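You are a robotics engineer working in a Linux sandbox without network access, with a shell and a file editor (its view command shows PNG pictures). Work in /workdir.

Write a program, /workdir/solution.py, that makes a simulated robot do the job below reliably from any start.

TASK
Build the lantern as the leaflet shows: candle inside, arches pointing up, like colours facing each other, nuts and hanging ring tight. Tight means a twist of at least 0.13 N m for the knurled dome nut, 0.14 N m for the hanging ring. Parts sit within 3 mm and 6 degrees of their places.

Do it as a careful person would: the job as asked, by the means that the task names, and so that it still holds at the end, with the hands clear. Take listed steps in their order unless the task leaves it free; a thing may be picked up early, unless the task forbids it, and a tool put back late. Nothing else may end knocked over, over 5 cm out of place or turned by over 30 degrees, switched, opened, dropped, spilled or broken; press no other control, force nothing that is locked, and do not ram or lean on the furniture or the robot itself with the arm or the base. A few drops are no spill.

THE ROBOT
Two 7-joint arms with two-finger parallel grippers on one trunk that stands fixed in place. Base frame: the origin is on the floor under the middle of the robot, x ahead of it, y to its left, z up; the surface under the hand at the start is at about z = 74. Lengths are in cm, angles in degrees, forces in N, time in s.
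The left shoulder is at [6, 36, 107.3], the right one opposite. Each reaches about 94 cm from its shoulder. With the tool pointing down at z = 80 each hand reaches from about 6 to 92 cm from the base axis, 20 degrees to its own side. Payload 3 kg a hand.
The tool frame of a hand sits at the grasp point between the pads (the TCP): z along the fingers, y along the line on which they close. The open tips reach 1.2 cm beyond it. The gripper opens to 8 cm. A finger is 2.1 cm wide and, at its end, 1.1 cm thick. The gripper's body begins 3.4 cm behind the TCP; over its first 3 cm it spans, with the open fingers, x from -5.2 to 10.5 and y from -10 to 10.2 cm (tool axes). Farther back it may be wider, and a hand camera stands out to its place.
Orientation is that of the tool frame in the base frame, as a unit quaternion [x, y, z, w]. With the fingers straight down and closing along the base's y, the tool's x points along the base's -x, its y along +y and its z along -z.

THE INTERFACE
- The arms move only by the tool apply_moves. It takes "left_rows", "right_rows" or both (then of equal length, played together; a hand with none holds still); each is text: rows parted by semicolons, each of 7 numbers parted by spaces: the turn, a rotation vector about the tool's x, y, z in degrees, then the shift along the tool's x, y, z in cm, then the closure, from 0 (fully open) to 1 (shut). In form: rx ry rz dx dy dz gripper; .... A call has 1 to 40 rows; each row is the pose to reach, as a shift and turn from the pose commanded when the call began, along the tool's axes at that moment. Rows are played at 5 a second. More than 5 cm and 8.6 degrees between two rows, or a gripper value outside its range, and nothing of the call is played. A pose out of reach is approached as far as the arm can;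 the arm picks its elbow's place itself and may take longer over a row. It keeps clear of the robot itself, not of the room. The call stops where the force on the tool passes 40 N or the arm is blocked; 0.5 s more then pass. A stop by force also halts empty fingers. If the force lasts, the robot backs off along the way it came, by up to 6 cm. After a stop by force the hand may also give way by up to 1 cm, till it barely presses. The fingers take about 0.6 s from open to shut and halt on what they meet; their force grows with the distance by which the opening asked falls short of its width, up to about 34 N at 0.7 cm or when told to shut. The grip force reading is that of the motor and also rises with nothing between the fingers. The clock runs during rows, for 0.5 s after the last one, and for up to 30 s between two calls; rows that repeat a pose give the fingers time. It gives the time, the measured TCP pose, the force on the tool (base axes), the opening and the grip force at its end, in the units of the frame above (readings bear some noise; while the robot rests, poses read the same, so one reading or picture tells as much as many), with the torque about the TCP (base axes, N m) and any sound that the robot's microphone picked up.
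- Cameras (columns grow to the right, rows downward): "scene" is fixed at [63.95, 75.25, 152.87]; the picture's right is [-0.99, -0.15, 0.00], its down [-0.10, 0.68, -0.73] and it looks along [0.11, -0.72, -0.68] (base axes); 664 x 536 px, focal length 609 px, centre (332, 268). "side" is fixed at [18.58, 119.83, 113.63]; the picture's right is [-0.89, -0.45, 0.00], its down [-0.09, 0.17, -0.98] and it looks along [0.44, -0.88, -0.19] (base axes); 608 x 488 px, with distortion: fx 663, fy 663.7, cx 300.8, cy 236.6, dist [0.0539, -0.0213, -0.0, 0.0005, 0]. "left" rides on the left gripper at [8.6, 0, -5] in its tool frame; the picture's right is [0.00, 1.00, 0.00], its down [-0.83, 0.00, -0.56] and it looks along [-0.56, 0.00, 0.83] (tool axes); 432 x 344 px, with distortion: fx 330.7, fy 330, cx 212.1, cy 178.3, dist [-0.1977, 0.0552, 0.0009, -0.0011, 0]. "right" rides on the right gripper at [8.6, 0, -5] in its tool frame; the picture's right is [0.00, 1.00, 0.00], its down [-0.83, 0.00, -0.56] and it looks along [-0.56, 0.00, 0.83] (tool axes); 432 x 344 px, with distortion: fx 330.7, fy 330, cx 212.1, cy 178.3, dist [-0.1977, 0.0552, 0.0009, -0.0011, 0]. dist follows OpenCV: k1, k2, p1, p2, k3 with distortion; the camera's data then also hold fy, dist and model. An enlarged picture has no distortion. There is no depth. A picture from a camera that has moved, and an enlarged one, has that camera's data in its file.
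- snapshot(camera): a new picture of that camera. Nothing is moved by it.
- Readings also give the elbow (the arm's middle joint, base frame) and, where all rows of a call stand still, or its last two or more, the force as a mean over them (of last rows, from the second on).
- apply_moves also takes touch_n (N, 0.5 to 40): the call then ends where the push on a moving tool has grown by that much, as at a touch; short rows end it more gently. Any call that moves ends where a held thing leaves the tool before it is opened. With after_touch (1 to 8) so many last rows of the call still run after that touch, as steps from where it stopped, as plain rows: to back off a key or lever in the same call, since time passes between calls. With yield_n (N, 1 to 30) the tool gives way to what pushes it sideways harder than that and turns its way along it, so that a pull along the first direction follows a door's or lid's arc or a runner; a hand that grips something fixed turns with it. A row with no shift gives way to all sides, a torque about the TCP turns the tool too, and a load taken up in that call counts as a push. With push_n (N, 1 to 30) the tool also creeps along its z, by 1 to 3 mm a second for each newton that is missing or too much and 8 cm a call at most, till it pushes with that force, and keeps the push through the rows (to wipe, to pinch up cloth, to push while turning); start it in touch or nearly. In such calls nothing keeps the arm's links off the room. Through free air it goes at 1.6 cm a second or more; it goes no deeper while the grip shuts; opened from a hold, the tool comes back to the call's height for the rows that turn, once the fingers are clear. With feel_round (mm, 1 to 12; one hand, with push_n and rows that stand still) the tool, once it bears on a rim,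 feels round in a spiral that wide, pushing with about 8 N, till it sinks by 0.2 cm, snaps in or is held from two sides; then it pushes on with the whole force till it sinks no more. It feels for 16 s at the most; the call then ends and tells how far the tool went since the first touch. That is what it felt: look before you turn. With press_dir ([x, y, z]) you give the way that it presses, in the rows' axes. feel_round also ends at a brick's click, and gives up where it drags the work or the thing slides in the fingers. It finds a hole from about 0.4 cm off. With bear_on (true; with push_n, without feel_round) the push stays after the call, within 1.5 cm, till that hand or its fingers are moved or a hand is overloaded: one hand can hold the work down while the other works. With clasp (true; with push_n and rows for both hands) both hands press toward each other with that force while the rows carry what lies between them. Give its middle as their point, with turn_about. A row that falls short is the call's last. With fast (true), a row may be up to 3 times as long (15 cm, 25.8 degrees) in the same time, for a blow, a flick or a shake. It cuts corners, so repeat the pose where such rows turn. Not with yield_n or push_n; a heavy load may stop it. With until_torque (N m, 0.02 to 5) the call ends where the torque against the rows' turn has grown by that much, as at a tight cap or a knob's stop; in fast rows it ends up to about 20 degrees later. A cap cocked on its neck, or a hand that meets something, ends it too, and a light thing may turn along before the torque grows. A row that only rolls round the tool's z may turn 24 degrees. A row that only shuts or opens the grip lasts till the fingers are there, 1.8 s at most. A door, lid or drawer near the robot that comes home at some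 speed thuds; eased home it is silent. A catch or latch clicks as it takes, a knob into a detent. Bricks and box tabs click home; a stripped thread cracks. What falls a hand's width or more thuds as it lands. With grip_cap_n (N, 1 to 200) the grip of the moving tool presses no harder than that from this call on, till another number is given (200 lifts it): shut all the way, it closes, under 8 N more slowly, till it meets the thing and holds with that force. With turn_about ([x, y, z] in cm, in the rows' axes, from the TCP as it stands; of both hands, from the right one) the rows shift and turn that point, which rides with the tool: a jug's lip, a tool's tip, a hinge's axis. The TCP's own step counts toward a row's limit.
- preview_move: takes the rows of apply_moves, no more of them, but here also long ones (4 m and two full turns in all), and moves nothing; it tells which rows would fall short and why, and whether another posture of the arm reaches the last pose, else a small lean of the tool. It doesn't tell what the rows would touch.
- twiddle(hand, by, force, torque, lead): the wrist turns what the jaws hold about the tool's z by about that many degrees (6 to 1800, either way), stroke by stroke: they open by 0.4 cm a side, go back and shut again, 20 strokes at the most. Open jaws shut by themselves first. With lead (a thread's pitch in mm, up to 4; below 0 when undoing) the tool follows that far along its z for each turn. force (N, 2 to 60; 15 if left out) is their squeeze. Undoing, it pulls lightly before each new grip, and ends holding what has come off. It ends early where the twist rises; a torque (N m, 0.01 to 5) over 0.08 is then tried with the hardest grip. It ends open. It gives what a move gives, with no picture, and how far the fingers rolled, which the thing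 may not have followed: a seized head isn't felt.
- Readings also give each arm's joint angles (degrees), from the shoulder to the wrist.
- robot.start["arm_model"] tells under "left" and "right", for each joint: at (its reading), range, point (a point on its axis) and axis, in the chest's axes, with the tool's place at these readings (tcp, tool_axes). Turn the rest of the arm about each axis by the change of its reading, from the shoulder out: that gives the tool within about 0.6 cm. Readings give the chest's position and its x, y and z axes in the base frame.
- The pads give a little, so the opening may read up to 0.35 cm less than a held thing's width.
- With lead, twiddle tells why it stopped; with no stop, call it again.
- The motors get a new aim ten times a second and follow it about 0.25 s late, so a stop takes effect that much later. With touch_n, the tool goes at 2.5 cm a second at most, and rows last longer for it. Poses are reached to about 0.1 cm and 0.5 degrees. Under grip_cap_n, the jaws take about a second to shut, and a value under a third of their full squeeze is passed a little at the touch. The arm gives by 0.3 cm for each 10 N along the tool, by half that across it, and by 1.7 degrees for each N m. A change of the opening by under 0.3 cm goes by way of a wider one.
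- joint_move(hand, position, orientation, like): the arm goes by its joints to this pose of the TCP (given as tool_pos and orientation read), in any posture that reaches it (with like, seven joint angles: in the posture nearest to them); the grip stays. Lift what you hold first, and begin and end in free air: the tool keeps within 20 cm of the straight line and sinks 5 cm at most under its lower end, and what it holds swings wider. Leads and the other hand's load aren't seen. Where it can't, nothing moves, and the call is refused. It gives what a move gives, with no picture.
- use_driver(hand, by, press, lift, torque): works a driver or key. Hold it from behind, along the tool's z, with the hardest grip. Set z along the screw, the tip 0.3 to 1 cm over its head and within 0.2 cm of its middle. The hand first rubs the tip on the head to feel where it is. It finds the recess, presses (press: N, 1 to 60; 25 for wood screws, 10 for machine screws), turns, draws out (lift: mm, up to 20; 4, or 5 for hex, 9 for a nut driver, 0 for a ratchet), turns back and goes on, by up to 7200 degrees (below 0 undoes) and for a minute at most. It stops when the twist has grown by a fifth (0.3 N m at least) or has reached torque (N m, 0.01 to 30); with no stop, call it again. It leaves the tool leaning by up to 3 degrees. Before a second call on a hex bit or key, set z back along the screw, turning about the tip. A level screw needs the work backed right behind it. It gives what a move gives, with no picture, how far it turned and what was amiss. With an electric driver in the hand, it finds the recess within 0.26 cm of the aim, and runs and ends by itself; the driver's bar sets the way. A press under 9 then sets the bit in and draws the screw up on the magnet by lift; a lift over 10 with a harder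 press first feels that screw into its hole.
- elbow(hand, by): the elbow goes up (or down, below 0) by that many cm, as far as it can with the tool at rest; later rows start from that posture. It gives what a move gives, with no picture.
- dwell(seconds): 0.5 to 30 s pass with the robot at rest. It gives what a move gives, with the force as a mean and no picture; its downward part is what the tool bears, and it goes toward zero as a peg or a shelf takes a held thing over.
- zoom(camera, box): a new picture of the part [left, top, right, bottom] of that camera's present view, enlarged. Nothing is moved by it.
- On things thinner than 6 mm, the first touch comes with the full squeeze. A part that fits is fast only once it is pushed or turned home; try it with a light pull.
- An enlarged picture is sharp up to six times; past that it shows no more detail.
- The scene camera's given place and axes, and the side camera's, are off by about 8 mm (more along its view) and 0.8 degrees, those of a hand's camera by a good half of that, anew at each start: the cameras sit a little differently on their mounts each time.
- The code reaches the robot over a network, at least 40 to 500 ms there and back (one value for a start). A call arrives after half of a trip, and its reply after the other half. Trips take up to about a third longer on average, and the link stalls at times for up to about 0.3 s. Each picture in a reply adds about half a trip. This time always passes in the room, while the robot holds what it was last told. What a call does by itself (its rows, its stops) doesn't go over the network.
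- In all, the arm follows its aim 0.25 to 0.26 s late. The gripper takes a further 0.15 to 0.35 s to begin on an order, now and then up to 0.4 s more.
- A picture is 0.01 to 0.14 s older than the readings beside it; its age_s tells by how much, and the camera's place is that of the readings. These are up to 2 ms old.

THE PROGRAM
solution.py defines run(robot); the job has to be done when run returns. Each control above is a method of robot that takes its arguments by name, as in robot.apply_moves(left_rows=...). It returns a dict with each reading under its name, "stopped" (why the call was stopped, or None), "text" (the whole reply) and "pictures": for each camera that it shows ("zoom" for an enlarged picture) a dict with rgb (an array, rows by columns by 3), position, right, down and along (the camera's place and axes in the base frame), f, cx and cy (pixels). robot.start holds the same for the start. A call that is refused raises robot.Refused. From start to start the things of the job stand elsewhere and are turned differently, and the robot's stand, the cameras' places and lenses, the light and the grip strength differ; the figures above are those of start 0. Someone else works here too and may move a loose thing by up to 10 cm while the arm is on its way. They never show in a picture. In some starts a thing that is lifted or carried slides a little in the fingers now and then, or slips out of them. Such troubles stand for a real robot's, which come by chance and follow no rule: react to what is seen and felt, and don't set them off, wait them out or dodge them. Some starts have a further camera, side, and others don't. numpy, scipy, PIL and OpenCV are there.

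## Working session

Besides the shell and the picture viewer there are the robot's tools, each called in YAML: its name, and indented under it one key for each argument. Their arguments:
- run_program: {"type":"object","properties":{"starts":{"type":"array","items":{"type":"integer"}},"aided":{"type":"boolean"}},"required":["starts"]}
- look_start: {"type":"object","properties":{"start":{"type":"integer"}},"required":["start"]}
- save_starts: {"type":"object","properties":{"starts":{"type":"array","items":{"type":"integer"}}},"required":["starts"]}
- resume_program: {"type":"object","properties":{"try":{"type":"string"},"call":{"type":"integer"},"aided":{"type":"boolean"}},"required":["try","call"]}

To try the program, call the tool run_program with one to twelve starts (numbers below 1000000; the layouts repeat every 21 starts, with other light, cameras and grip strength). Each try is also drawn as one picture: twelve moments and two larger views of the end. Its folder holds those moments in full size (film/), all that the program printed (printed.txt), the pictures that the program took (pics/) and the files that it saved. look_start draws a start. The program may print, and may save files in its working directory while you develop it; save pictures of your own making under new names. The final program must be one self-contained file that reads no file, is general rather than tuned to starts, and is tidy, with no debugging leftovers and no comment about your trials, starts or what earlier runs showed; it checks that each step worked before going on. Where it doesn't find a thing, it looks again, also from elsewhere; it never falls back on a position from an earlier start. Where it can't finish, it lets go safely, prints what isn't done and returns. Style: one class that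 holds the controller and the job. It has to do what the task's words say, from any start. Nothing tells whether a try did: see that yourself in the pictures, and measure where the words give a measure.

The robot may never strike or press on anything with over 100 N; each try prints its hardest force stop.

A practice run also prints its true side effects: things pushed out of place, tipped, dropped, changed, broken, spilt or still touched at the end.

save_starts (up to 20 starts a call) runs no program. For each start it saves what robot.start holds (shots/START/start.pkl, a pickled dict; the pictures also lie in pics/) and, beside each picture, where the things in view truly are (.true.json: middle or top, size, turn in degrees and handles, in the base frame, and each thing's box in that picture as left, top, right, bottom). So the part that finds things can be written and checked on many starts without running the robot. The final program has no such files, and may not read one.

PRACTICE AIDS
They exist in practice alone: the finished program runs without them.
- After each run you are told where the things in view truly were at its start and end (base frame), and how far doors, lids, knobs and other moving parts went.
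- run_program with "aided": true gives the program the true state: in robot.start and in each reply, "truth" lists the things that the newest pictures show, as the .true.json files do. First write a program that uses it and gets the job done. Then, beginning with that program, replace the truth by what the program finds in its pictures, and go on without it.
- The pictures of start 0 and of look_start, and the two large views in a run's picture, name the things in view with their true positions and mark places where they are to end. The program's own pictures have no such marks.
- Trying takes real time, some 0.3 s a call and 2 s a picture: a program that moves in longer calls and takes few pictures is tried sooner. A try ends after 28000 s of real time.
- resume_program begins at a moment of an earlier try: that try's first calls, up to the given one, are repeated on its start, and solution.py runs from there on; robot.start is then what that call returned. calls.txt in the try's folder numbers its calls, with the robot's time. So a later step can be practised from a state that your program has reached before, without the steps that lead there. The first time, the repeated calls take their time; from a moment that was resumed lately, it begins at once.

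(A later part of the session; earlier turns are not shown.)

```bash
cd /workdir; cat src/i_*.py; cat dev_tail.py mk.py
```

```text
    # ------------------------------------------------------------ fitting the parts

    def fitted(self, kind):
        return [part for part in self.base.parts if part.kind == kind]

    def free_seats(self, kind, seats):
        """Those of the seats that are still empty, the nearest to the robot first."""
        free = [seat for seat in seats
                if all(norm(part.pose[:2] - seat[:2]) > 2 for part in self.fitted(kind))]
        return sorted(free, key=lambda seat: compose(self.base.pose, seat)[0])

    def know_lantern(self):
        if self.surveyor != self.hand:
            self.measure_lantern()

    def take(self, kind, red, targets):
        """Picks up the most awkward thing of a kind, or first moves it to a better place."""
        hands, leans = FITTER.get(kind, SIDE), LEANS if kind in self.holder else [0]
        things = [thing for thing in self.loose if (thing.kind, thing.red) == (kind, red)]
        if not things and kind in self.holder:
            self.use(hands[0])
            self.know_lantern()
            things = [part for part in self.check_holder(kind) if part.red == red]
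        if not things:
            raise RuntimeError("there is no %s to be had" % kind)
        options = []
        for thing in things:
            down = fallen(thing.pose)
            plan = not (down and kind == "nut") and self.plan(thing, targets, SIDE if down else hands, leans)
            options += [(round(norm(plan[0].tool[4:])), plan[0].hand, thing)] if plan else []
        if options:
            _, hand, thing = max(options, key=lambda option: option[0])
            self.use(hand)
            if not fallen(thing.pose):
                self.know_lantern()
            self.pick(thing, targets, [hand], leans)
        else:
            self.relocate(max(things, key=self.movable), self.base.pose)

    def fetch(self, kind, seats, red=None):
        """Gets a thing into a hand that can bring it to one of the seats. Gives that seat."""
        for _ in range(8):
            thing, targets = self.held, [compose(self.base.pose, seat) for seat in seats]
            if not thing:
                self.take(kind, red, targets)
                continue
            ready = thing.kind == kind and (kind in self.holder or norm(thing.pose[4:]) < 8)
            if ready and (kind != "roof" or self.surveyor == self.hand):  # it hides the lantern
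                for seat, target in zip(seats, targets):
                    if self.placing(self.hand, thing, thing.pose, thing.jaw, target) is not None:
                        thing.seat = seat
                        self.know_lantern()
                        return seat
            if thing.kind not in ("nut", "roof") and meeting(self.hand, thing.kind, thing.pose, thing.jaw):
                self.hand_over()
            else:
                self.set_aside()
        raise RuntimeError("the %s cannot be brought to its place" % kind)

    def feel_way_in(self):
        self.play([(self.aim[self.hand], 0)] * 3, push_n=5, feel_round=3, press_dir=self.downward())

    def slide_in(self, seat, depth):
        """Lowers the held thing the last `depth` cm onto its seat, and leaves it there."""
        end = self.hover(compose(self.base.pose, seat), depth + 0.5)[2]
        if not self.lower(end + depth - 0.8, 0.1, 2.5):
            self.feel_way_in()
        if end + 1 < self.measured()[2] < end + depth - 0.5:
            self.lower(end + 0.5, 0.4, 7)
        for force in (3.5, 8):
            if self.measured()[2] > end + min(depth - 0.5, 1.2):
                raise RuntimeError("the %s does not go in" % self.held.kind)
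            if self.lower(end - 0.6, 0.1, force):
                raise RuntimeError("the %s does not meet its seat" % self.held.kind)
            if self.measured()[2] < end + 0.3:
                break
        self.confirm(self.let_go())

    def confirm(self, thing):
        """Counts a thing in once it is seen to sit on its seat."""
        thing.pose = thing.seat
        if thing not in self.base.parts:
            self.base.parts.append(thing)
        if not any(self.shows(self.measure_lantern(), thing) for _ in range(2)):
            self.base.parts.remove(thing)
            thing.pose = compose(self.base.pose, thing.seat)
            self.lose(thing, "is not in its place")

    def fit_inside(self, kind):
        """Cup and candle are let go as deep as the hand gets between the rods."""
        if self.held and not (self.held.kind == kind and self.within_reach(self.base.pose, 0)):
            self.set_aside()
        self.place_base()
        self.fetch(kind, [make_pose((0, 0), SEAT[kind])])
        tool = self.hover(at_height(self.base.pose, TABLE + DEEPEST + self.held.pose[2]), 8)
        pose, seen = search([self.picture(self.base.pose, 26)], self.base, self.base.pose, 0.3, 2)
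        if seen < 0.35:
            raise RuntimeError("the base has been moved")
        tool[2] = TABLE + DEEPEST
        if not self.lower(tool[2], 1.5):
            raise RuntimeError("the %s met something on its way down" % kind)
        self.settle(tool)
        self.confirm(self.let_go())

    def fit_pillar(self):
        seats = self.free_seats("pillar", [make_pose(rod, PLATE) for rod in RODS])
        self.slide_in(self.fetch("pillar", seats), ROD_TIP - PLATE)

    def fit_panel(self, red):
        """A panel goes midway between its two pillars, wherever their play has let them stand."""
        sides = [make_pose(4.2 * along(yaw), PLATE, yaw + 90) for yaw in ((0, 180) if red else (90, 270))]
        side = self.fetch("panel", self.free_seats("panel", sides), red)
        one, other = (part.pose[:2] for part in self.fitted("pillar") if norm(part.pose[:2] - side[:2]) < 5)
        yaw = side[3] + wrap(heading(other - one) - side[3], 180)
        self.slide_in(make_pose((one + other) / 2, PLATE, yaw), PILLAR)

    def fit_roof(self):
        self.slide_in(self.fetch("roof", [make_pose((0, 0), SEAT["roof"])]), ROD_TIP - SEAT["roof"])

    # ------------------------------------------------------------ screwing

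    def turn(self, axis, *legs, rate=22, **options):
        """Rolls the upright hand round an axis. A leg is an opening, then a yaw and a height."""
        steps, start = [], make_pose(axis, *self.aim[self.hand][2:4])
        for jaw, yaw, z in legs:
            end = make_pose(axis, z, yaw)
            count = max(1, int(np.ceil(abs(yaw - start[3]) / rate)))
            steps += [(pose, jaw) for pose in np.linspace(start, end, count + 1)]
            start = end
        return self.play(steps, **options)

    def start_thread(self, tip):
        """Sets the held nut or ring on the tip of its thread and gives it a first turn."""
        thing = self.held
        sinking, first_turn = (0.17, 40) if thing.kind == "nut" else (0.03, 140)
        if thing.kind == "ring":
            thing.seat[3] = easy_yaw(self.hand, self.base.pose) + 80 + thing.pose[3] - self.base.pose[3]
        top = self.hover(compose(self.base.pose, at_height(thing.seat, tip)), 0.5)[2]
        if self.lower(top - 0.75, 0.05, 2.5):
            raise RuntimeError("the %s does not meet its thread" % thing.kind)
        if self.measured()[2] > top - sinking:
            self.feel_way_in()
        foot = compose(self.aim[self.hand], thing.pose) - [0, 0, 0, first_turn, 0, 0]
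        self.move(tool_for(self.hand, foot, thing.pose), touch_n=8)
        if not self.withstands_pull():
            raise RuntimeError("the %s does not find its thread" % thing.kind)
        self.held, thing.pose, thing.fast = None, relative(self.base.pose, foot), False
        self.base.parts.append(thing)

    def withstands_pull(self):
        pose = self.aim[self.hand]
        free = self.move(at_height(pose, pose[2] + 0.5), step=0.05, touch_n=2.5)
        if not free:
            self.move(pose)
        return not free

    def on_thread(self, kind, seats, tip):
        """Gives a nut or ring that is started on its thread, and its axis, with the hand at it."""
        if all(part.fast for part in self.fitted(kind)):
            self.fetch(kind, seats)
            self.start_thread(tip)
            thing = self.base.parts[-1]
        else:
            thing = self.base.parts[-1]
            self.know_lantern()
            thing.pose = thing.seat
            tool = backed(compose(self.base.pose, thing.seat), KINDS[kind].grip)
            tool[3] = easy_yaw(self.hand, tool) + wrap(tool[3] - easy_yaw(self.hand, tool), 180)
            self.travel(at_height(tool, self.safe_height(tool)), jaw=thing.jaw)
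            if not self.lower(tool[2] + 0.4):
                raise RuntimeError("the hand does not get at the %s" % kind)
        return thing, compose(self.base.pose, thing.pose)

    def check_hold(self, thing, least):
        if self.now[self.hand + "_width"] < least:
            self.set_jaw(thing.jaw)
            self.base.parts.remove(thing)
            thing.pose, thing.fast = compose(self.base.pose, thing.seat), True
            self.lose(thing, "has come off its thread")

    def fit_nut(self):
        """Runs a nut down with a grip so light that it slips at the end, then tightens it.
        The strokes stay on the side away from the roof's dome."""
        seats = self.free_seats("nut", [make_pose(rod, SEAT["nut"], heading(rod)) for rod in RODS])
        nut, axis = self.on_thread("nut", seats, ROD_TIP)
        middle = self.base.pose[3] + nut.seat[3]
        middle += 180 * round((self.aim[self.hand][3] - middle) / 180)
        low = TABLE + SEAT["nut"] + 1.35
        for z in np.linspace(low + 0.5, low + 0.1, 22):
            if not self.turn(axis, (2.6, middle + 50, z), (0, middle - 50, z - 0.02), grip_cap_n=12):
                raise RuntimeError("the hand was stopped at the nut")
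            self.check_hold(nut, 1.2)
        nut.fast = self.tighten_nut(axis, middle, low)
        self.finish_screwing(nut)

    def twist(self, axis, yaw, z, torque, rate, **options):
        """Turns with shut fingers towards a yaw. Tells whether that torque came first."""
        if self.turn(axis, (0, yaw, z), rate=rate, until_torque=torque, **options):
            return False
        if "torque grew" not in self.now["text"]:
            raise RuntimeError("the hand was stopped while turning")
        return True

    def tighten_nut(self, axis, middle, low):
        """Strokes with the hardest grip until the nut is tight, and more for a margin."""
        def stroke(torque, rate):
            self.set_jaw(2.6)
            self.turn(axis, (2.6, middle + 35, low))
            self.set_jaw(0)
            return self.twist(axis, middle - 35, low, torque, rate)

        tight = any(stroke(TIGHT["nut"] + 0.01, 8) for _ in range(12))
        for rate in (8, 8, 20, 20) * tight:
            stroke(TIGHT["nut"] + 0.09, rate)
        return tight

    def fit_ring(self):
        """Turns the ring by half turns with a light grip until it meets the roof, then tightens it."""
        ring, axis = self.on_thread("ring", [make_pose((0, 0), SEAT["ring"])], STUD_TIP)
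        stop = easy_yaw(self.hand, axis) - 100
        for z in np.maximum(self.aim[self.hand][2] - 0.04 * np.arange(20), TABLE + SEAT["ring"] + 3.5):
            self.fresh_hold(ring, axis, stop, z)
            met = self.twist(axis, stop, z, 0.1, 12, grip_cap_n=12) or self.torque() > 0.12
            self.check_hold(ring, 0.2)
            if met:
                self.fresh_hold(ring, axis, stop, z)
                ring.fast = self.tighten_ring(axis, z)
            ring.seat[3] = self.measured()[3] - self.base.pose[3]
            if ring.fast:
                break
        self.finish_screwing(ring)

    def fresh_hold(self, ring, axis, stop, z):
        """Takes the open fingers half a turn back round the ring, if the wrist is near its stop."""
        yaw = self.aim[self.hand][3]
        if yaw < stop + 50:
            self.set_jaw(ring.jaw)
            self.turn(axis, (ring.jaw, yaw + 178, z))

    def torque(self):
        return self.now[self.hand + "_wrist_torque"][2]

    def tighten_ring(self, axis, z):
        """Turns on in small steps, bearing down so that the lantern does not turn along."""
        self.set_jaw(0)
        for step in range(8):
            self.turn(axis, (0, self.aim[self.hand][3] - 6, z - 0.2 - 0.03 * step), rate=2)
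            if self.torque() > TIGHT["ring"] + 0.11:
                return True
        return False

    def finish_screwing(self, thing):
        self.set_jaw(thing.jaw)
        self.rise()
        if not thing.fast:
            raise RuntimeError("the %s does not get tight" % thing.kind)
        self.confirm(thing)

    # ------------------------------------------------------------ the job

    def calibrated(self):
        return all(mount.any() for mount in self.mount.values())

    def begin(self):
        """Calibrates both hand cameras and surveys the table, from other places if need be."""
        for shift in (0, 3, -3):
            views = []
            for hand in SIDE:
                self.use(hand)
                views.append(self.overview(70 - shift, 18.5 + 1.5 * SIDE[hand] + 2 * shift))
                if not self.mount[hand].any():
                    self.calibrate(views[-1])
            if self.calibrated():
                self.survey(views)
            if not self.lost:
                return
        raise RuntimeError("not all things are to be seen")

    def come_free(self):
        """Opens fingers that may be shut on something fixed, and takes the hand up."""
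        if not self.held and self.jaw[self.hand] == 0:
            self.set_jaw(min(8, self.now[self.hand + "_width"] + 1.2))
        self.rise()

    def recover(self):
        self.come_free()
        if self.wound_up():
            self.park()
        self.surveyor = None
        while self.lost and self.calibrated():
            self.hunt(self.lost[0])

    def insist(self, step, *arguments):
        """Does a step, or else finds out how things are now and tries again. Tells if it is done."""
        before = sum(part.fast for part in self.base.parts)
        for attempt in range(10):
            try:
                if attempt:
                    self.recover()
                if sum(part.fast for part in self.base.parts) == before:
                    step(*arguments)
                return True
            except (RuntimeError, self.robot.Refused) as trouble:
                print("Trouble: %s." % trouble)
        return False

    def steps(self):
        return ([("find the parts", self.begin), ("seat the cup", self.fit_inside, "cup"),
                 ("put the candle in", self.fit_inside, "candle"),
                 ("lay out the small parts", self.make_handy)]
                + [("fit a pillar", self.fit_pillar)] * 4
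                + [("fit a red panel", self.fit_panel, True)] * 2
                + [("fit a green panel", self.fit_panel, False)] * 2
                + [("put the roof on", self.fit_roof)] + [("tighten a nut", self.fit_nut)] * 4
                + [("tighten the ring", self.fit_ring)])

    def withdraw(self):
        """Puts down what the hand may still hold, and takes the hand away."""
        for action in (self.come_free, lambda: self.held and self.set_aside(), self.park):
            try:
                action()
            except (RuntimeError, self.robot.Refused) as trouble:
                print("Trouble: %s." % trouble)

    def build(self):
        steps = self.steps()
        while steps and self.insist(*steps[0][1:]):
            steps.pop(0)
        self.withdraw()
        print("Not done: %s." % ", ".join(step[0] for step in steps) if steps else "The lantern is built.")


def run(robot):
    LanternBuilder(robot).build()


# ================================================================ DEV
import pickle, time, traceback, os
np.set_printoptions(precision=2, suppress=True, linewidth=200)
LOG = open('log.txt', 'a')
G = SimpleNamespace(n=CFG.get('call', 0), t=0, depth=0, b=None, pics=0, truth=[], worst=0)
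def log(*a):
    print('%4d %4.0f %s' % (G.n, G.t, ' ' * G.depth), *a, file=LOG, flush=True)
class Stop(Exception): pass
class Proxy:
    def __init__(s, r): s.r = r; s.start = r.start; s.Refused = r.Refused
    def __getattr__(s, name):
        def call(**kw):
            if G.n > CFG.get('maxn', 2500) or G.t > CFG.get('maxt', 3000): raise Stop('call guard')
            o = getattr(s.r, name)(**kw); G.n += 1; G.t = o.get('time_s', G.t)
            if o.get('truth'): G.truth = o['truth']
            if name == 'apply_moves':
                q = o[G.b.hand + '_joint angles']
                if abs(q[0]) > 70: log('joints', G.b.hand, q, o[G.b.hand + '_tool_pos'])
                h = G.b.hand
                extra = [l for l in o['text'].split('\n') if not l.startswith(('left_', 'right_', 'chest', 'time_s', 'left joints', 'right joints'))]
                if extra or CFG.get('all'):
                    log('.', h[0], np.array(o[h + '_tool_pos']), 'F', o[h + '_ft_force'], 'T', o[h + '_wrist_torque'][2], 'w', o[h + '_width'], {k: v for k, v in kw.items() if 'rows' not in k and k != 'press_dir'}, *[e[:150] for e in extra])
            return o
        return call
def short(a):
    if isinstance(a, SimpleNamespace): return getattr(a, 'kind', 'view')
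    if isinstance(a, np.ndarray): return str(a) if a.size <= 7 else 'arr'
    if isinstance(a, (list, tuple)): return '[%s]' % ' '.join(short(x) for x in a[:4])
    if isinstance(a, dict): return 'both'
    if callable(a): return 'fn'
    return '%.2f' % a if isinstance(a, float) else str(a)
def wrapm(name, after=None, show=True):
    f = getattr(LanternBuilder, name)
    def g(self, *a, **k):
        if show: log(name, self.hand[0], *[short(x) for x in a])
        G.depth += 1
        try: r = f(self, *a, **k)
        except RuntimeError as e:
            if not getattr(e, 'said', 0): log('!!', name, e); e.said = 1
            raise
        finally: G.depth -= 1
        if after: after(self, r, *a)
        return r
    setattr(LanternBuilder, name, g)
NAMES = dict(base='lantern base', roof='roof', cup='cup', candle='candle', ring='ring', nut='nut', pillar='grooved', panel='glazed')
def truth_near(kind, point):
    c = [t for t in G.truth if NAMES.get(kind, '??') in t['name'] and (kind != 'candle' or 'cup' not in t['name'])]
    return min(c, key=lambda t: norm(np.array(t['centre']) - point[:3])) if c else None
def true_of(thing, pose):
    mid = middle_of(thing, pose); t = truth_near(thing.kind, mid)
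    if not t: return ''
    return 'true d=%s z=%s dyaw=%.0f tilt=%s' % (np.array(t['centre'][:2]) - mid[:2], t['foot_top_z'][0], wrap(t['yaw'] - pose[3], KINDS[thing.kind].period or 360), t.get('tilt'))
def overlay(views, thing, pose, tag):
    ims = []
    for v in views:
        im = v.rgb[:, :, ::-1].astype(np.uint8).copy()
        for p in project(v, placed(seen_outline(v, thing, pose), pose)[:, 0]):
            if abs(p).max() < 1e4: cv2.circle(im, (int(round(p[0])), int(round(p[1]))), 0, (255, 0, 255), -1)
        ims.append(cv2.resize(im, (int(im.shape[1] * 440 / im.shape[0]), 440)) if im.shape[0] != 440 else im)
    cv2.imwrite('o%04d_%s.jpg' % (G.n, tag.replace(' ', '')), np.hstack(ims))
def keep(views, tag, **more):
    pickle.dump(([SimpleNamespace(**dict(vars(v), fields={}, rgb=v.rgb.astype(np.uint8))) for v in views], G.truth, more,
                 {k: v for k, v in G.b.__dict__.items() if k not in ('robot', 'now')}), open('k%04d_%s.pkl' % (G.n, tag), 'wb'))
_search, _fit = search, fit
def search(views, thing, pose, radius, turn):
    r = _search(views, thing, pose, radius, turn)
    if len(views) > 1 or thing.kind != 'base' or radius < .5:
        log('~', thing.kind, r[0][:4], 'moved', (r[0] - pose)[[0, 1, 3]], 'seen %.2f' % r[1], true_of(thing, r[0]))
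        if r[1] < CFG.get('draw', 0.62) or (thing.kind in ('nut', 'ring', 'roof') and r[0][2] > 80):
            overlay(views, thing, r[0], thing.kind)
            if r[0][2] > 80 or r[1] < .5: keep(views, thing.kind.replace(' ', ''), thing=thing, pose=r[0])
    return r
def fit(views, thing, guess, spread, reach=0.25, landmarks=()):
    r = _fit(views, thing, guess, spread, reach, landmarks)
    if landmarks: log('~ mount', r[2], 'seen %.2f' % r[1])
    elif G.b.held is thing: G.heldfits.append((r, views))
    return r
G.heldfits = []
def after_inspect(b, r, *a):
    (pose, seen, _), views = max(G.heldfits, key=lambda x: x[0][1] + 0.05 * x[0][0][2]); G.heldfits = []
    log('~ held', b.held.kind, b.held.pose, 'moved', pose[[0, 1, 2, 4, 5]], 'seen %.2f' % seen, true_of(b.held, b.foot()))
    if seen < CFG.get('draw', 0.62) or a: overlay(views, b.held, pose, 'held' + b.held.kind); keep(views, 'held' + b.held.kind, thing=b.held, pose=pose)
def after_recognise(b, r, views, thing, point):
    log('~ recognised', thing.kind, r, '' if r is None else true_of(thing, r), truth_near(thing.kind, point))
    keep(views, 'hunt' + thing.kind.replace(' ', ''), thing=thing, point=point, pose=r)
    if r is not None: overlay(views, thing, r, 'hunt' + thing.kind)
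def after_locate(b, thing):
    log(' located', thing.kind, thing.pose, true_of(thing, thing.pose))
    if fallen(thing.pose): overlay(G.views[-2:], thing, thing.pose, 'loc' + thing.kind); keep(G.views[-2:], 'loc' + thing.kind, thing=thing, pose=thing.pose)
G.views = []
def after_look(b, r, *a): G.views = G.views[-2:] + [r]
wrapm('look', after_look, False)
def after_turn(b, r, axis, *legs):
    t = truth_near('nut' if len(b.fitted('ring')) == 0 else 'ring', b.measured()) or {}
    base = truth_near('base', b.base.pose) or {}
    log(' turn', r, b.measured()[:4], 'w', b.now[b.hand + '_width'], b.now[b.hand + '_finger_force'], 'F', b.now[b.hand + '_ft_force'], 'T', b.now[b.hand + '_wrist_torque'][2], '|', t.get('centre'), t.get('yaw'), t.get('foot_top_z'), '|', base.get('centre'), base.get('yaw'))
for m in 'fit_inside make_handy fit_pillar fit_panel fit_roof fit_nut fit_ring relocate pull_base hunt feel_way_in set_aside hand_over slide'.split(): wrapm(m)
wrapm('grip', lambda b, r, thing, g: log(' gripped', r, b.measured(), 'w', b.now[b.hand + '_width'], b.now[b.hand + '_finger_force'], 'offset', g.offset))
wrapm('hover', lambda b, r, target, *a: log(' hover tool', r, 'foot miss', (b.foot() - target)[:3], b.foot()[4:]), False)
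wrapm('let_go', lambda b, r: log(' let go', r.kind, r.pose), False)
wrapm('survey', lambda b, r, v: log(' missing', [t.kind for t in b.lost], 'base', b.base.pose[[0, 1, 3]], *['%s%s' % (t.kind, t.pose[:2]) for t in b.loose]), False)
wrapm('check_holder', lambda b, r, kind: log(' holder', [bool(p.red) for p in r]), False)
wrapm('locate', lambda b, r, thing, yaw: after_locate(b, thing), False)
wrapm('inspect_held', after_inspect, False)
wrapm('recognise', after_recognise, False)
wrapm('turn', after_turn, False)
_pull = LanternBuilder.withstands_pull
def pull(self):
    pose = self.aim[self.hand]; r = _pull(self); log(' PULL', self.held.kind, r)
    if CFG.get('nopull') and not r: self.move(pose, step=.1, touch_n=4); return True
    return r
LanternBuilder.withstands_pull = pull
for m in 'confirm slide_in start_thread pick measure_lantern travel rise fetch take calibrate recover begin'.split(): wrapm(m, None, False)
_insist = LanternBuilder.insist
def insist(self, step, *a):
    if G.step >= CFG.get('stop', 99): raise Stop('stage end')
    t0 = time.process_time()
    r = _insist(self, step, *a); G.step += 1
    log('== step %d done' % G.step, r, 'cpu %.0f' % (time.process_time() - t0))
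    pickle.dump((G.n, {k: v for k, v in self.__dict__.items() if k not in ('robot', 'now')}), open('state%02d.pkl' % G.step, 'wb'))
    return r
LanternBuilder.insist = insist
_steps = LanternBuilder.steps
LanternBuilder.steps = lambda self: _steps(self)[CFG.get('step', 0):]
def run(robot):
    G.b = b = LanternBuilder(Proxy(robot)); G.step = CFG.get('step', 0)
    if 'state' in CFG: b.__dict__.update(pickle.load(open(CFG['state'], 'rb'))[1])
    try:
        if 'test' in globals(): test(b)
        else: b.build()
    except Stop as e: print(e, 't=%.0f' % G.t, 'calls', G.n)
    except Exception: log(traceback.format_exc()); print(traceback.format_exc()[-600:])
"""mk.py [final] [stop=N] [from=RUNDIR:STEP] [test=file] [key=value]"""
import sys,glob,pickle
src=''.join(open(f).read() for f in sorted(glob.glob('src/*.py')))
if sys.argv[1:]==['final']: open('solution.py','w').write(src); sys.exit()
cfg={}; extra=''
for a in sys.argv[1:]:
    k,v=a.split('=')
    if k=='from':
        d,s=v.split(':'); d=glob.glob('/workdir/runs/'+d+'*')[0]; cfg['state']='%s/state%02d.pkl'%(d,int(s)); cfg['step']=int(s); cfg['call']=pickle.load(open(cfg['state'],'rb'))[0]; print('resume',d.split('/')[-1],'call',cfg['call'])
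    elif k=='test': extra=open(v).read()
    else: cfg[k]=eval(v)
open('solution.py','w').write(src+'\nCFG=%r\n'%cfg+open('dev_tail.py').read()+extra)
```

```bash
cd /workdir; cat t_gym.py; for s in 15 18; do echo ==== $s; cut -c1-260 runs/028_start$s/log.txt | grep -v "~ mount" | head -120; done
```

```text
def test(b):
    base = [t for t in b.robot.start['truth'] if 'base' in t['name']][0]['centre']
    key = min(CFG['gym'], key=lambda k: norm(np.array(k) - base[:2]))
    b.insist(b.begin); LanternBuilder.know_lantern = lambda self: setattr(self, "surveyor", self.hand)
    for kind, x, y, force in CFG['gym'][key]:
        if G.t > CFG.get('tmax', 650): break
        log('======== gym', kind, x, y, force)
        side = -1 if kind in ('pillar', 'nut') else 1
        seats = [relative(b.base.pose, make_pose((60, yy), TABLE + (1.6 if kind in FLAT else 14))) for yy in (8 * side, 0)]
        red = True if kind == 'panel' else None
        def get():
            for attempt in range(4):
                try:
                    if attempt or b.lost: b.recover()
                    down = [t for t in b.loose if t.kind == kind and fallen(t.pose)]
                    if force and down and attempt == 0: b.slide(down[0])
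                    for _ in range(4):
                        down = [t for t in b.loose if t.kind == kind == 'nut' and fallen(t.pose)]
                        if down: b.relocate(down[0], b.base.pose); b.locate(down[0], easy_yaw(b.hand, down[0].pose))
                    return b.fetch(kind, seats, red) is not None
                except (RuntimeError, b.robot.Refused) as e: log('Trouble', e); print('Trouble', e)
                if G.t > CFG.get('tmax', 650) + 150: break
        if b.held and b.held.kind != kind: b.set_aside()
        if not b.held and not get(): continue
        t = b.held; t.seat = None
        tool = b.aim[b.hand].copy(); tool[:2] = x, y; tool[2] = b.safe_height(tool); tool[4:] *= 1
        way = (tool - b.aim[b.hand]) * [1, 1, 0, 0, 0, 0]; way = 9 * way / (norm(way) + 1e-6)
        b.travel(tool - way)
        b.held = None; t.pose = compose(tool, t.pose)
        b.play([(tool - way * (1 - k / 2), 0 if k < 2 else t.jaw) for k in range(1, 4)] + [(tool + way / 2, t.jaw)] * 6)
        b.lost.append(t); t0 = G.t
        r = get(); print('gym', kind, r, '%.0f s' % (G.t - t0))
        if r: b.inspect_held(1.5)
==== 15
  24   50    missing [] base [75.    1.8  25.78] roof[ 65.  -31.8] cup[62.4  2.2] candle[68.6 14.2] nut[ 76.4 -13. ] nut[ 72.  -15.4] nut[ 64.8 -12.2] nut[57.6 -7.2] ring[87.6  4.2]
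  24   50  == step 1 done True cpu 10
  24   50  ======== gym pillar 70 -8 0
  28   67     ~ pillar board [ 82.97 -22.32  73.97 -86.41] moved [-0.03 -0.12 -1.02] seen 0.98 
  28   67     ~ pillar [ 82.48 -14.51  75.33 -86.24] moved [-0.    0.03  0.17] seen 0.98 true d=[0.02 0.01] z=75.4 dyaw=0 tilt=0
  28   67     ~ pillar [ 82.8  -19.71  75.34 -86.39] moved [-0.    0.02  0.02] seen 1.00 true d=[-0.    0.01] z=75.4 dyaw=0 tilt=0
  28   67     ~ pillar [ 83.13 -24.92  75.38 -86.53] moved [-0.01  0.   -0.11] seen 1.00 true d=[0.07 0.02] z=75.4 dyaw=1 tilt=0
  28   67     ~ pillar [ 83.45 -30.11  75.4  -86.56] moved [-0.01  0.   -0.15] seen 0.98 true d=[0.05 0.01] z=75.4 dyaw=1 tilt=0
  28   67     holder [False, False, False, False]
  28   67     grip r pillar view
  41   86      gripped True [ 82.48 -14.45  84.37  93.65  -0.55   7.12] w 1.78 41.0 offset [  -1.1     0.     -8.93 -180.     -7.     -0.  ]
  44   92  . r [66.01 -5.95 97.79] F [-0.5, 0.3, 0.6] T 0.02 w 3.36 {} heard: thud
  44   92   hunt r pillar
  50  104    ~ recognised pillar [ 70.58   5.44  74.88 204.48 -18.85  36.86] true d=[-2.76 -9.95] z=74.0 dyaw=-20 tilt=0 {'name': 'grooved pillar', 'centre': [69.4, -7.6, 79.2], 'size': [1.8, 1.8, 10.5], 'yaw': -86.0, 'tilt': 0, 'foot_top_z': [74.0, 84.5]}
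  50  104    relocate r pillar [75.    1.8  74.   25.78  0.    0.  ]
  50  104     slide r pillar
  54  147      . l [73.56 -0.36 83.53] F [0.3, 0.2, 1.0] T -0.01 w 0.0 {'touch_n': 2} stopped in row 18 (left hand): the force on the tool changed by as much as was asked; the commanded pose now lies on the row's line, as far along as t
  60  159       !! locate the pillar is not where it was
  60  159  Trouble the pillar is not where it was
  60  159   hunt l pillar
  61  165      joints left [75.6, 28.1, -37.8, 96.0, 19.3, 62.1, 62.3] [54.02, -9.86, 100.69]
  66  173    ~ recognised pillar [ 65.56   2.17  74.82 201.2  -30.87  83.07] true d=[ 1.51 -5.25] z=74.0 dyaw=-11 tilt=0 {'name': 'grooved pillar', 'centre': [68.9, -8.0, 79.2], 'size': [1.8, 1.8, 10.5], 'yaw': -80.0, 'tilt': 0, 'foot_top_z': [74.0, 84.5]}
  66  173    relocate l pillar [75.    1.8  74.   25.78  0.    0.  ]
  72  216       !! locate the pillar is not where it was
  72  216  Trouble the pillar is not where it was
  72  216   hunt r pillar
  79  235    ~ recognised pillar [ 67.99   2.72  74.76 275.24 -63.83  75.6 ] true d=[-2.44 -6.76] z=74.0 dyaw=5 tilt=0 {'name': 'grooved pillar', 'centre': [68.9, -8.0, 79.2], 'size': [1.8, 1.8, 10.5], 'yaw': -80.0, 'tilt': 0, 'foot_top_z': [74.0, 84.5]}
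  79  235    relocate r pillar [75.    1.8  74.   25.78  0.    0.  ]
  79  235     slide r pillar
  79  235     !! relocate the pillar cannot be brought within easy reach
  79  235  Trouble the pillar cannot be brought within easy reach
  79  235    relocate r pillar [75.    1.8  74.   25.78  0.    0.  ]
  79  235     slide r pillar
  79  235     !! relocate the pillar cannot be brought within easy reach
  79  235  Trouble the pillar cannot be brought within easy reach
  79  235  ======== gym pillar 66 -10 1
  79  235  slide r pillar
  79  235    relocate r pillar [75.    1.8  74.   25.78  0.    0.  ]
  79  235     slide r pillar
  79  235     !! relocate the pillar cannot be brought within easy reach
  79  235  Trouble the pillar cannot be brought within easy reach
  79  235    relocate r pillar [75.    1.8  74.   25.78  0.    0.  ]
  79  235     slide r pillar
  79  235     !! relocate the pillar cannot be brought within easy reach
  79  235  Trouble the pillar cannot be brought within easy reach
  79  235    relocate r pillar [75.    1.8  74.   25.78  0.    0.  ]
  79  235     slide r pillar
  79  235     !! relocate the pillar cannot be brought within easy reach
  79  235  Trouble the pillar cannot be brought within easy reach
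  79  235    relocate r pillar [75.    1.8  74.   25.78  0.    0.  ]
  79  235     slide r pillar
  79  235     !! relocate the pillar cannot be brought within easy reach
  79  235  Trouble the pillar cannot be brought within easy reach
  79  235  ======== gym pillar 72 -22 0
  79  235    relocate r pillar [75.    1.8  74.   25.78  0.    0.  ]
  79  235     slide r pillar
  79  235     !! relocate the pillar cannot be brought within easy reach
  79  235  Trouble the pillar cannot be brought within easy reach
  79  235    relocate r pillar [75.    1.8  74.   25.78  0.    0.  ]
  79  235     slide r pillar
  79  235     !! relocate the pillar cannot be brought within easy reach
  79  235  Trouble the pillar cannot be brought within easy reach
  79  235    relocate r pillar [75.    1.8  74.   25.78  0.    0.  ]
  79  235     slide r pillar
  79  235     !! relocate the pillar cannot be brought within easy reach
  79  235  Trouble the pillar cannot be brought within easy reach
  79  235    relocate r pillar [75.    1.8  74.   25.78  0.    0.  ]
  79  235     slide r pillar
  79  235     !! relocate the pillar cannot be brought within easy reach
  79  235  Trouble the pillar cannot be brought within easy reach
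  79  235  ======== gym pillar 62 -18 0
  79  235    relocate r pillar [75.    1.8  74.   25.78  0.    0.  ]
  79  235     slide r pillar
  79  235     !! relocate the pillar cannot be brought within easy reach
  79  235  Trouble the pillar cannot be brought within easy reach
  79  235    relocate r pillar [75.    1.8  74.   25.78  0.    0.  ]
  79  235     slide r pillar
  79  235     !! relocate the pillar cannot be brought within easy reach
  79  235  Trouble the pillar cannot be brought within easy reach
  79  235    relocate r pillar [75.    1.8  74.   25.78  0.    0.  ]
  79  235     slide r pillar
  79  235     !! relocate the pillar cannot be brought within easy reach
  79  235  Trouble the pillar cannot be brought within easy reach
  79  235    relocate r pillar [75.    1.8  74.   25.78  0.    0.  ]
  79  235     slide r pillar
  79  235     !! relocate the pillar cannot be brought within easy reach
  79  235  Trouble the pillar cannot be brought within easy reach
==== 18
  24   50    missing [] base [76.6 -2.2  0. ] roof[ 68.6 -32.2] cup[59.2  9. ] candle[60.2  0.8] nut[ 66.8 -10.4] nut[ 74.4 -16.4] nut[62.2 -8.6] nut[ 72.8 -11.6] ring[74.2  7.4]
  24   50  == step 1 done True cpu 18
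  24   50  ======== gym pillar 74 -22 0
  28   75     ~ pillar board [ 86.24 -27.13  74.03 -55.49] moved [ 0.04 -0.13  0.99] seen 0.91 
  28   75     ~ pillar [ 81.81 -20.73  75.46 -55.47] moved [-0.02 -0.03  0.02] seen 0.96 true d=[0.09 0.03] z=75.4 dyaw=0 tilt=0
  28   75     ~ pillar [ 84.74 -25.01  75.46 -55.45] moved [-0.03 -0.02  0.04] seen 0.95 true d=[0.06 0.01] z=75.4 dyaw=0 tilt=0
  28   75     ~ pillar [ 87.69 -29.28  75.44 -55.46] moved [-0.02 -0.01  0.03] seen 0.98 true d=[ 0.11 -0.02] z=75.4 dyaw=0 tilt=0
  28   75     ~ pillar [ 90.64 -33.56  75.44 -55.41] moved [-0.02  0.    0.08] seen 0.99 true d=[ 0.06 -0.04] z=75.4 dyaw=0 tilt=0
  28   75     holder [False, False, False, False]
  28   75     grip r pillar view
  42   94      gripped True [ 90.67 -33.56  85.27  34.44  17.28  11.99] w 1.78 25.7 offset [ -3.51   0.    -9.15 -90.   -21.     0.  ]
  45  100  . r [ 70.16 -19.54  98.71] F [0.3, -0.1, -0.6] T 0.01 w 3.38 {} heard: thud
  45  100   hunt r pillar
  51  114    ~ recognised pillar [ 81.8  -20.78  74.01 127.57   0.     0.  ] true d=[0.1  0.08] z=75.4 dyaw=-3 tilt=0 {'name': 'grooved pillar', 'centre': [72.2, -20.9, 79.2], 'size': [1.8, 1.8, 10.5], 'yaw': -56.0, 'tilt': 0, 'foot_top_z': [74.0, 84.5]}
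  51  114    relocate r pillar [76.6 -2.2 74.   0.   0.   0. ]
  51  114     !! relocate the pillar cannot be brought within easy reach
  51  114  Trouble the pillar cannot be brought within easy reach
  51  114    relocate r pillar [76.6 -2.2 74.   0.   0.   0. ]
  51  114     !! relocate the pillar cannot be brought within easy reach
  51  114  Trouble the pillar cannot be brought within easy reach
  51  114    relocate r pillar [76.6 -2.2 74.   0.   0.   0. ]
  51  114     !! relocate the pillar cannot be brought within easy reach
  51  114  Trouble the pillar cannot be brought within easy reach
  51  114    relocate r pillar [76.6 -2.2 74.   0.   0.   0. ]
  51  114     !! relocate the pillar cannot be brought within easy reach
  51  114  Trouble the pillar cannot be brought within easy reach
  51  114  ======== gym pillar 68 -14 0
  51  114    relocate r pillar [76.6 -2.2 74.   0.   0.   0. ]
  51  114     !! relocate the pillar cannot be brought within easy reach
  51  114  Trouble the pillar cannot be brought within easy reach
  51  114    relocate r pillar [76.6 -2.2 74.   0.   0.   0. ]
  51  114     !! relocate the pillar cannot be brought within easy reach
  51  114  Trouble the pillar cannot be brought within easy reach
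  51  114    relocate r pillar [76.6 -2.2 74.   0.   0.   0. ]
  51  114     !! relocate the pillar cannot be brought within easy reach
  51  114  Trouble the pillar cannot be brought within easy reach
  51  114    relocate r pillar [76.6 -2.2 74.   0.   0.   0. ]
  51  114     !! relocate the pillar cannot be brought within easy reach
  51  114  Trouble the pillar cannot be brought within easy reach
  51  114  ======== gym pillar 64 -18 0
  51  114    relocate r pillar [76.6 -2.2 74.   0.   0.   0. ]
  51  114     !! relocate the pillar cannot be brought within easy reach
  51  114  Trouble the pillar cannot be brought within easy reach
  51  114    relocate r pillar [76.6 -2.2 74.   0.   0.   0. ]
  51  114     !! relocate the pillar cannot be brought within easy reach
  51  114  Trouble the pillar cannot be brought within easy reach
  51  114    relocate r pillar [76.6 -2.2 74.   0.   0.   0. ]
  51  114     !! relocate the pillar cannot be brought within easy reach
  51  114  Trouble the pillar cannot be brought within easy reach
  51  114    relocate r pillar [76.6 -2.2 74.   0.   0.   0. ]
  51  114     !! relocate the pillar cannot be brought within easy reach
  51  114  Trouble the pillar cannot be brought within easy reach
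  51  114  ======== gym pillar 70 -8 0
  51  114    relocate r pillar [76.6 -2.2 74.   0.   0.   0. ]
  51  114     !! relocate the pillar cannot be brought within easy reach
  51  114  Trouble the pillar cannot be brought within easy reach
  51  114    relocate r pillar [76.6 -2.2 74.   0.   0.   0. ]
  51  114     !! relocate the pillar cannot be brought within easy reach
  51  114  Trouble the pillar cannot be brought within easy reach
  51  114    relocate r pillar [76.6 -2.2 74.   0.   0.   0. ]
  51  114     !! relocate the pillar cannot be brought within easy reach
  51  114  Trouble the pillar cannot be brought within easy reach
  51  114    relocate r pillar [76.6 -2.2 74.   0.   0.   0. ]
  51  114     !! relocate the pillar cannot be brought within easy reach
  51  114  Trouble the pillar cannot be brought within easy reach
```

```bash
cd /workdir; ls runs/028_start15 runs/028_start18 runs/028_start12 runs/028_start13; cat kk.py; cat vt.py | head -40; ls runs/*/k*hunt*.pkl | wc -l
```

```text
runs/028_start12:
calls.txt
film
film.png
k0047_huntpanel.pkl
k0051_locpanel.pkl
log.txt
o0047_huntpanel.jpg
o0051_locpanel.jpg
pics
printed.txt
solution.py
state01.pkl

runs/028_start13:
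calls.txt
film
film.png
k0051_huntroof.pkl
k0069_heldroof.pkl
k0125_huntring.pkl
k0129_locring.pkl
k0129_ring.pkl
log.txt
o0051_huntroof.jpg
o0069_heldroof.jpg
o0125_huntring.jpg
o0129_locring.jpg
o0129_ring.jpg
pics
printed.txt
solution.py
state01.pkl

runs/028_start15:
calls.txt
film
film.png
k0050_huntpillar.pkl
k0066_huntpillar.pkl
k0079_huntpillar.pkl
log.txt
o0050_huntpillar.jpg
o0066_huntpillar.jpg
o0079_huntpillar.jpg
pics
printed.txt
solution.py
state01.pkl

runs/028_start18:
calls.txt
film
film.png
k0051_huntpillar.pkl
log.txt
o0051_huntpillar.jpg
pics
printed.txt
solution.py
state01.pkl
from vt import *
def kload(f):
    views,tr,more,st=pickle.load(open(glob.glob(f)[0],'rb'))
    for v in views: v.rgb=v.rgb.astype(np.float32)
    b=LanternBuilder.__new__(LanternBuilder); b.__dict__.update(st)
    return views,tr,SimpleNamespace(**more),b
import json,glob,sys,pickle,time
exec(''.join(open(f).read() for f in sorted(glob.glob('src/*.py'))))
np.set_printoptions(precision=2,suppress=True,linewidth=170)
def load(name,mount=None,whole=False):
    j=json.load(open(name+'.json'))
    return SimpleNamespace(rgb=cv2.imread(name+'.png')[:,:,::-1].astype(np.float32),eye=np.array(j['position']),axes=Rotation.from_matrix(np.array([j['right'],j['down'],j['along']]).T).as_matrix(),f=j['f'],centre=np.array([j['cx'],j['cy']]),mount=np.array(j.get('mount',np.zeros(7))) if mount is None else mount,j=j,fields={},whole=whole,up=np.array([0,0,1]),others=[])
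def truth(n):
    seen={}
    for f in glob.glob('shots/%d/pics/*.true.json'%n):
        j=json.load(open(f)); j=j if isinstance(j,list) else j.get('things',j)
        for t in j: seen[(t['name'],tuple(t['centre']))]=t
    return list(seen.values())
def draw(view,things,sc=1.0):
    im=cv2.resize(view.rgb[:,:,::-1].astype(np.uint8),None,fx=sc,fy=sc,interpolation=cv2.INTER_CUBIC)
    for t in things:
        for p in (project(view,placed(seen_outline(view,t,t.pose),t.pose)[:,0])+.5)*sc-.5:
            if abs(p).max()<1e4: cv2.circle(im,(int(round(p[0])),int(round(p[1]))),1 if sc>1.2 else 0,(255,0,255),-1)
    return im
78
```

View /workdir/runs/028_start15/o0050_huntpillar.jpg

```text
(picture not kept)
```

View /workdir/runs/028_start12/o0047_huntpanel.jpg

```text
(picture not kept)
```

```bash
cd /workdir; grep -H "slipped out" runs/0*/log.txt | grep '!!' | cut -c1-150 | grep -v "^runs/028"; echo; ls runs/*/k*hunt*.pkl | sed 's/.*runs\///' | tr '\n' ' '; echo; for d in runs/0*; do if [ -f $d/log.txt ]; then echo -n "$(basename $d):$(grep -c 'gripped True' $d/log.txt) "; fi; done
```

```text
runs/022_start10/log.txt: 519  914       !! travel the panel slipped out of the fingers
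runs/022_start13/log.txt: 285  468      !! hover the ring slipped out of the fingers
runs/022_start3/log.txt: 257  445      !! rise the nut slipped out of the fingers
runs/022_start3/log.txt: 294  527        !! travel the nut slipped out of the fingers
runs/022_start3/log.txt: 544  962      !! rise the panel slipped out of the fingers
runs/024_start20/log.txt: 456  909      !! travel the panel slipped out of the fingers
runs/024_start3/log.txt: 667 1309      !! travel the panel slipped out of the fingers
runs/026_start14/log.txt: 459 1019      !! rise the nut slipped out of the fingers
runs/026_start14/log.txt: 860 1898      !! rise the nut slipped out of the fingers
runs/026_start14/log.txt:1337 2931      !! hover the nut slipped out of the fingers
runs/026_start5/log.txt: 474  988       !! rise the panel slipped out of the fingers
runs/026_start9/log.txt: 428  758       !! rise the panel slipped out of the fingers

024_start0/k0797_huntbase.pkl 024_start0/k0838_huntbase.pkl 024_start0/k0845_huntbase.pkl 024_start0/k0853_huntbase.pkl 024_start0/k0860_huntbase.pkl 024_start0/k0867_huntbase.pkl 024_start0/k0874_huntbase.pkl 024_start0/k0881_huntbase.pkl 024_start0/k0889_huntbase.pkl 024_start0/k0896_huntbase.pkl 024_start0/k0903_huntbase.pkl 024_start0/k0910_huntbase.pkl 024_start0/k0917_huntbase.pkl 024_start0/k0925_huntbase.pkl 024_start0/k0932_huntbase.pkl 024_start0/k0939_huntbase.pkl 024_start0/k0946_huntbase.pkl 024_start0/k0953_huntbase.pkl 024_start0/k0961_huntbase.pkl 024_start0/k0968_huntbase.pkl 024_start0/k0975_huntbase.pkl 024_start10/k0203_huntnut.pkl 024_start10/k0763_huntbase.pkl 024_start10/k0804_huntbase.pkl 024_start10/k0811_huntbase.pkl 024_start10/k0819_huntbase.pkl 024_start10/k0826_huntbase.pkl 024_start10/k0833_huntbase.pkl 024_start10/k0840_huntbase.pkl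 024_start10/k0847_huntbase.pkl 024_start10/k0855_huntbase.pkl 024_start10/k0862_huntbase.pkl 024_start10/k0869_huntbase.pkl 024_start10/k0876_huntbase.pkl 024_start10/k0883_huntbase.pkl 024_start10/k0891_huntbase.pkl 024_start10/k0898_huntbase.pkl 024_start10/k0905_huntbase.pkl 024_start10/k0912_huntbase.pkl 024_start10/k0919_huntbase.pkl 024_start10/k0927_huntbase.pkl 024_start20/k0462_huntpanel.pkl 024_start3/k0673_huntpanel.pkl 025_start0/k0049_huntnut.pkl 025_start10/k0047_huntpanel.pkl 025_start20/k0051_huntpillar.pkl 025_start7/k0051_huntcandle.pkl 026_start14/k0466_huntnut.pkl 026_start14/k0867_huntnut.pkl 026_start14/k1345_huntnut.pkl 026_start14/k1632_huntpanel.pkl 026_start5/k0417_huntpanel.pkl 026_start5/k0481_huntpanel.pkl 026_start5/k0527_huntpanel.pkl 026_start9/k0435_huntpanel.pkl 026_start9/k0912_huntbase.pkl 028_start12/k0047_huntpanel.pkl 028_start13/k0051_huntroof.pkl 028_start13/k0125_huntring.pkl 028_start15/k0050_huntpillar.pkl 028_start15/k0066_huntpillar.pkl 028_start15/k0079_huntpillar.pkl 028_start16/k0050_huntnut.pkl 028_start16/k0097_huntring.pkl 028_start16/k0150_huntnut.pkl 028_start16/k0202_huntring.pkl 028_start16/k0230_huntnut.pkl 028_start17/k0047_huntcup.pkl 028_start17/k0075_huntcup.pkl 028_start18/k0051_huntpillar.pkl 028_start19/k0050_huntpanel.pkl 028_start19/k0098_huntpanel.pkl 028_start19/k0113_huntpanel.pkl 028_start19/k0151_huntpanel.pkl 028_start19/k0184_huntpanel.pkl 028_start3/k0048_huntnut.pkl 028_start3/k0099_huntcup.pkl 028_start3/k0148_huntnut.pkl 
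021_start13:0 021_start3:0 022_start10:0 022_start13:0 022_start3:0 022_start8:0 023_start0:0 024_start0:23 024_start10:19 024_start20:14 024_start3:15 025_start0:1 025_start10:1 025_start20:1 025_start7:0 026_start1:21 026_start14:71 026_start5:24 026_start9:21 027_start21:0 027_start22:0 027_start23:0 027_start24:0 027_start25:0 027_start26:0 027_start27:0 027_start28:0 027_start29:0 027_start30:0 027_start31:0 027_start32:0 028_start12:1 028_start13:5 028_start15:1 028_start16:9 028_start17:3 028_start18:1 028_start19:5 028_start3:6 
```

```bash
cd /workdir; for x in "022_start10 519" "022_start13 285" "022_start3 294" "024_start20 456" "024_start3 667" "026_start14 1337"; do set -- $x; echo "=== $1"; n=$(grep -n "^ *$2 .*slipped out" runs/$1/log.txt | head -1 | cut -d: -f1); sed -n "$((n-4)),$((n+5))p" runs/$1/log.txt | cut -c1-330; done
```

```text
=== 022_start10
 506  896     grip l panel [ 71.53  33.53  84.5  -28.26   0.    -0.  ]
 516  909      gripped [ 71.5   33.52  84.45 -28.6   -0.19   0.17] w 0.21 30.2
 517  909     ~ held panel [ 0.1   0.06 -9.5  -0.    1.32 -0.15] moved [ 0.04  0.06  0.15  0.    1.07 -0.15] seen 0.90 true d=[-0.09 -0.05] z=74.8 dyaw=-0 tilt=0
 519  914       . l [62.6   2.21 98.61] F [0.1, 0.7, 0.3] T 0.0 w 0.0 {} heard: thud, thud stopped in row 10 (left hand): the held thing left the tool; the commanded pose is now the measured one
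 519  914       !! travel the panel slipped out of the fingers
 519  914  look_round l 3
 526  932    missing [] base [68.6 -1.4 90. ] roof[ 69.  -33.4] nut[ 63.  -18.2] nut[ 69.  -19.8] nut[ 59.  -21.8] nut[ 57.2 -13.8] ring[79.2 16. ]
 526  932  fit_panel r True
 530  949     ~ panel rack [ 70.34  31.42  74.   -28.03] moved [0.14 0.42 0.45] seen 0.79 
 530  949     ~ panel [ 66.96  25.07  74.8  -28.22] moved [ 0.    0.01 -0.19] seen 0.97 true d=[ 0.04 -0.07] z=74.8 dyaw=0 tilt=0
=== 022_start13
 280  462     ~ held ring [-0.14 -0.02 -3.37  0.    1.29  0.62] moved [-0.13 -0.02  0.13  0.    1.15  0.62] seen 0.89 
 281  464    put_down l [71.  18.  74.  72.3  0.   0. ]
 283  465      ~ held ring [-0.12 -0.01 -3.39  0.    2.25  0.54] moved [ 0.02  0.01 -0.01  0.    0.96 -0.09] seen 0.78 
 285  468      . l [70.96 17.96 89.32] F [0.5, -1.2, 0.4] T -0.02 w 0.0 {'touch_n': 4} heard: thud stopped in row 3 (left hand): the held thing left the tool; the commanded pose is now the measured one
 285  468      !! hover the ring slipped out of the fingers
 286  469  look_round l 0
 293  486    missing [] base [65.8   1.8  11.05] roof[ 67.8 -30.2] nut[ 72.2 -17.6] nut[ 76.4 -10.2] nut[ 64.8 -10.8] nut[ 60. -14.] ring[69.4 23.2]
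 293  486  make_handy r
 293  486   relocate r nut [65.8   1.8  74.   11.05  0.    0.  ]
 298  506      ~ nut [ 64.9  -10.69  74.04   0.  ] moved [0.1  0.11 0.  ] seen 0.64 true d=[ 0.1  -0.01] z=74.0 dyaw=-105 tilt=0
=== 022_start3
 291  518    missing ['pillar board', 'nut', 'nut', 'ring'] base [ 66.6    0.6  -16.34] roof[83.8 23. ] nut[64.8 17.8] nut[ 75.  -11.8]
 291  518  make_handy l
 291  518   relocate l nut [ 66.6    0.6   74.   -16.34   0.     0.  ]
 294  527        . l [61.84 22.67 90.65] F [-0.3, 0.4, 0.4] T 0.0 w 0.0 {} heard: thud stopped in row 13 (left hand): the held thing left the tool; the commanded pose is now the measured one
 294  527        !! travel the nut slipped out of the fingers
 294  527  look_round l -3
 301  545    missing [] base [ 67.     0.6  -12.66] roof[ 62.6 -32.6] nut[ 75. -12.] nut[ 68.8 -20.8] nut[62.2 23.2] nut[ 57.2 -16.2] ring[65.  17.8]
 301  545  make_handy r
 301  545   relocate r nut [ 67.     0.6   74.   -12.66   0.     0.  ]
 307  568      ~ nut [62.03 23.3  74.28  0.  ] moved [-0.17  0.1   0.  ] seen 0.58 true d=[-0.03 -0.1 ] z=73.6 dyaw=140 tilt=86
=== 024_start20
 440  883      holder [False, False]
 440  883      grip l panel view
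 454  904       gripped True [ 62.2   23.33  84.5  -16.33   0.05   0.34] w 0.23 27.8 offset [ 0.   0.  -9.7 -0.  -0.  -0. ]
 456  909      . l [61.92  6.54 98.41] F [0.2, -1.2, 0.3] T -0.01 w 0.0 {} heard: thud stopped in row 9 (left hand): the held thing left the tool; the commanded pose is now the measured one
 456  909      !! travel the panel slipped out of the fingers
 456  909   hunt l panel
 462  922    ~ recognised panel [ 61.03  14.67  74.15 133.72  65.01  61.99] true d=[0.03 0.02] z=74.0 dyaw=0 tilt=90 {'name': 'green glazed panel', 'centre': [57.3, 11.1, 74.1], 'size': [7.3, 0.3, 10.4], 'yaw': -46.0, 'tilt': 90, 'foot_top_z': [74.0, 74.3]}
 462  922  fit_panel l False
 462  922     relocate l panel [65.99  0.23 74.   81.64  0.    0.  ]
 462  922      !! relocate the panel cannot be brought within easy reach
=== 024_start3
 651 1286      holder [False]
 651 1286      grip l panel view
 665 1304       gripped True [82.82 24.93 84.47  6.65 -0.11 -0.12] w 0.25 22.0 offset [-0.   0.  -9.7 -0.  -0.  -0. ]
 667 1309      . l [75.34 10.78 98.65] F [-1.2, -0.1, 0.6] T 0.01 w 0.04 {} heard: thud stopped in row 13 (left hand): the held thing left the tool; the commanded pose is now the measured one
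 667 1309      !! travel the panel slipped out of the fingers
 667 1309   hunt l panel
 673 1322    ~ recognised panel [ 78.31  16.59  74.13 138.84  58.88  67.81] true d=[0.   0.04] z=74.0 dyaw=0 tilt=90 {'name': 'green glazed panel', 'centre': [74.9, 12.7, 74.1], 'size': [7.3, 0.3, 10.4], 'yaw': -41.0, 'tilt': 90, 'foot_top_z': [74.0, 74.3]}
 673 1322  fit_panel l False
 673 1322     relocate l panel [67.16  2.03 74.   16.85  0.    0.  ]
 673 1322      !! relocate the panel cannot be brought within easy reach
=== 026_start14
1320 2898     grip r nut view
1334 2922      gripped True [ 75.09  -4.05  75.48 113.1   -0.35   0.09] w 1.64 37.9 offset [   0.      0.     -1.45 -360.     -0.     -0.  ]
1335 2924    set_aside r [[ 75.    -4.    74.   -37.04   0.     0.  ] [ 75.    -4.    74.   -37.04   0.     0.  ] [ 75.    -6.    74.   -42.63   0.     0.  ] [ 73.    -6.    74.   -47.83   0.     0.  ]]
1337 2931      . r [75.09 -4.15 80.6 ] F [0.4, 0.4, -0.3] T 0.01 w 0.02 {'touch_n': 4} stopped in row 8 (right hand): the held thing left the tool; the commanded pose is now the measured one
1337 2931      !! hover the nut slipped out of the fingers
1339 2934   hunt r nut
1345 2947    ~ recognised nut [75.01 -4.   73.93 90.    0.    0.  ] true d=[ 0.09 -0.1 ] z=74.0 dyaw=-55 tilt=0 {'name': 'knurled dome nut', 'centre': [75.1, -4.1, 75.0], 'size': [1.8, 1.8, 2.0], 'yaw': 35.0, 'tilt': 0, 'foot_top_z': [74.0, 76.0]}
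1345 2947  make_handy r
1345 2947  == step 4 done True cpu 244
1345 2947  fit_pillar r
```

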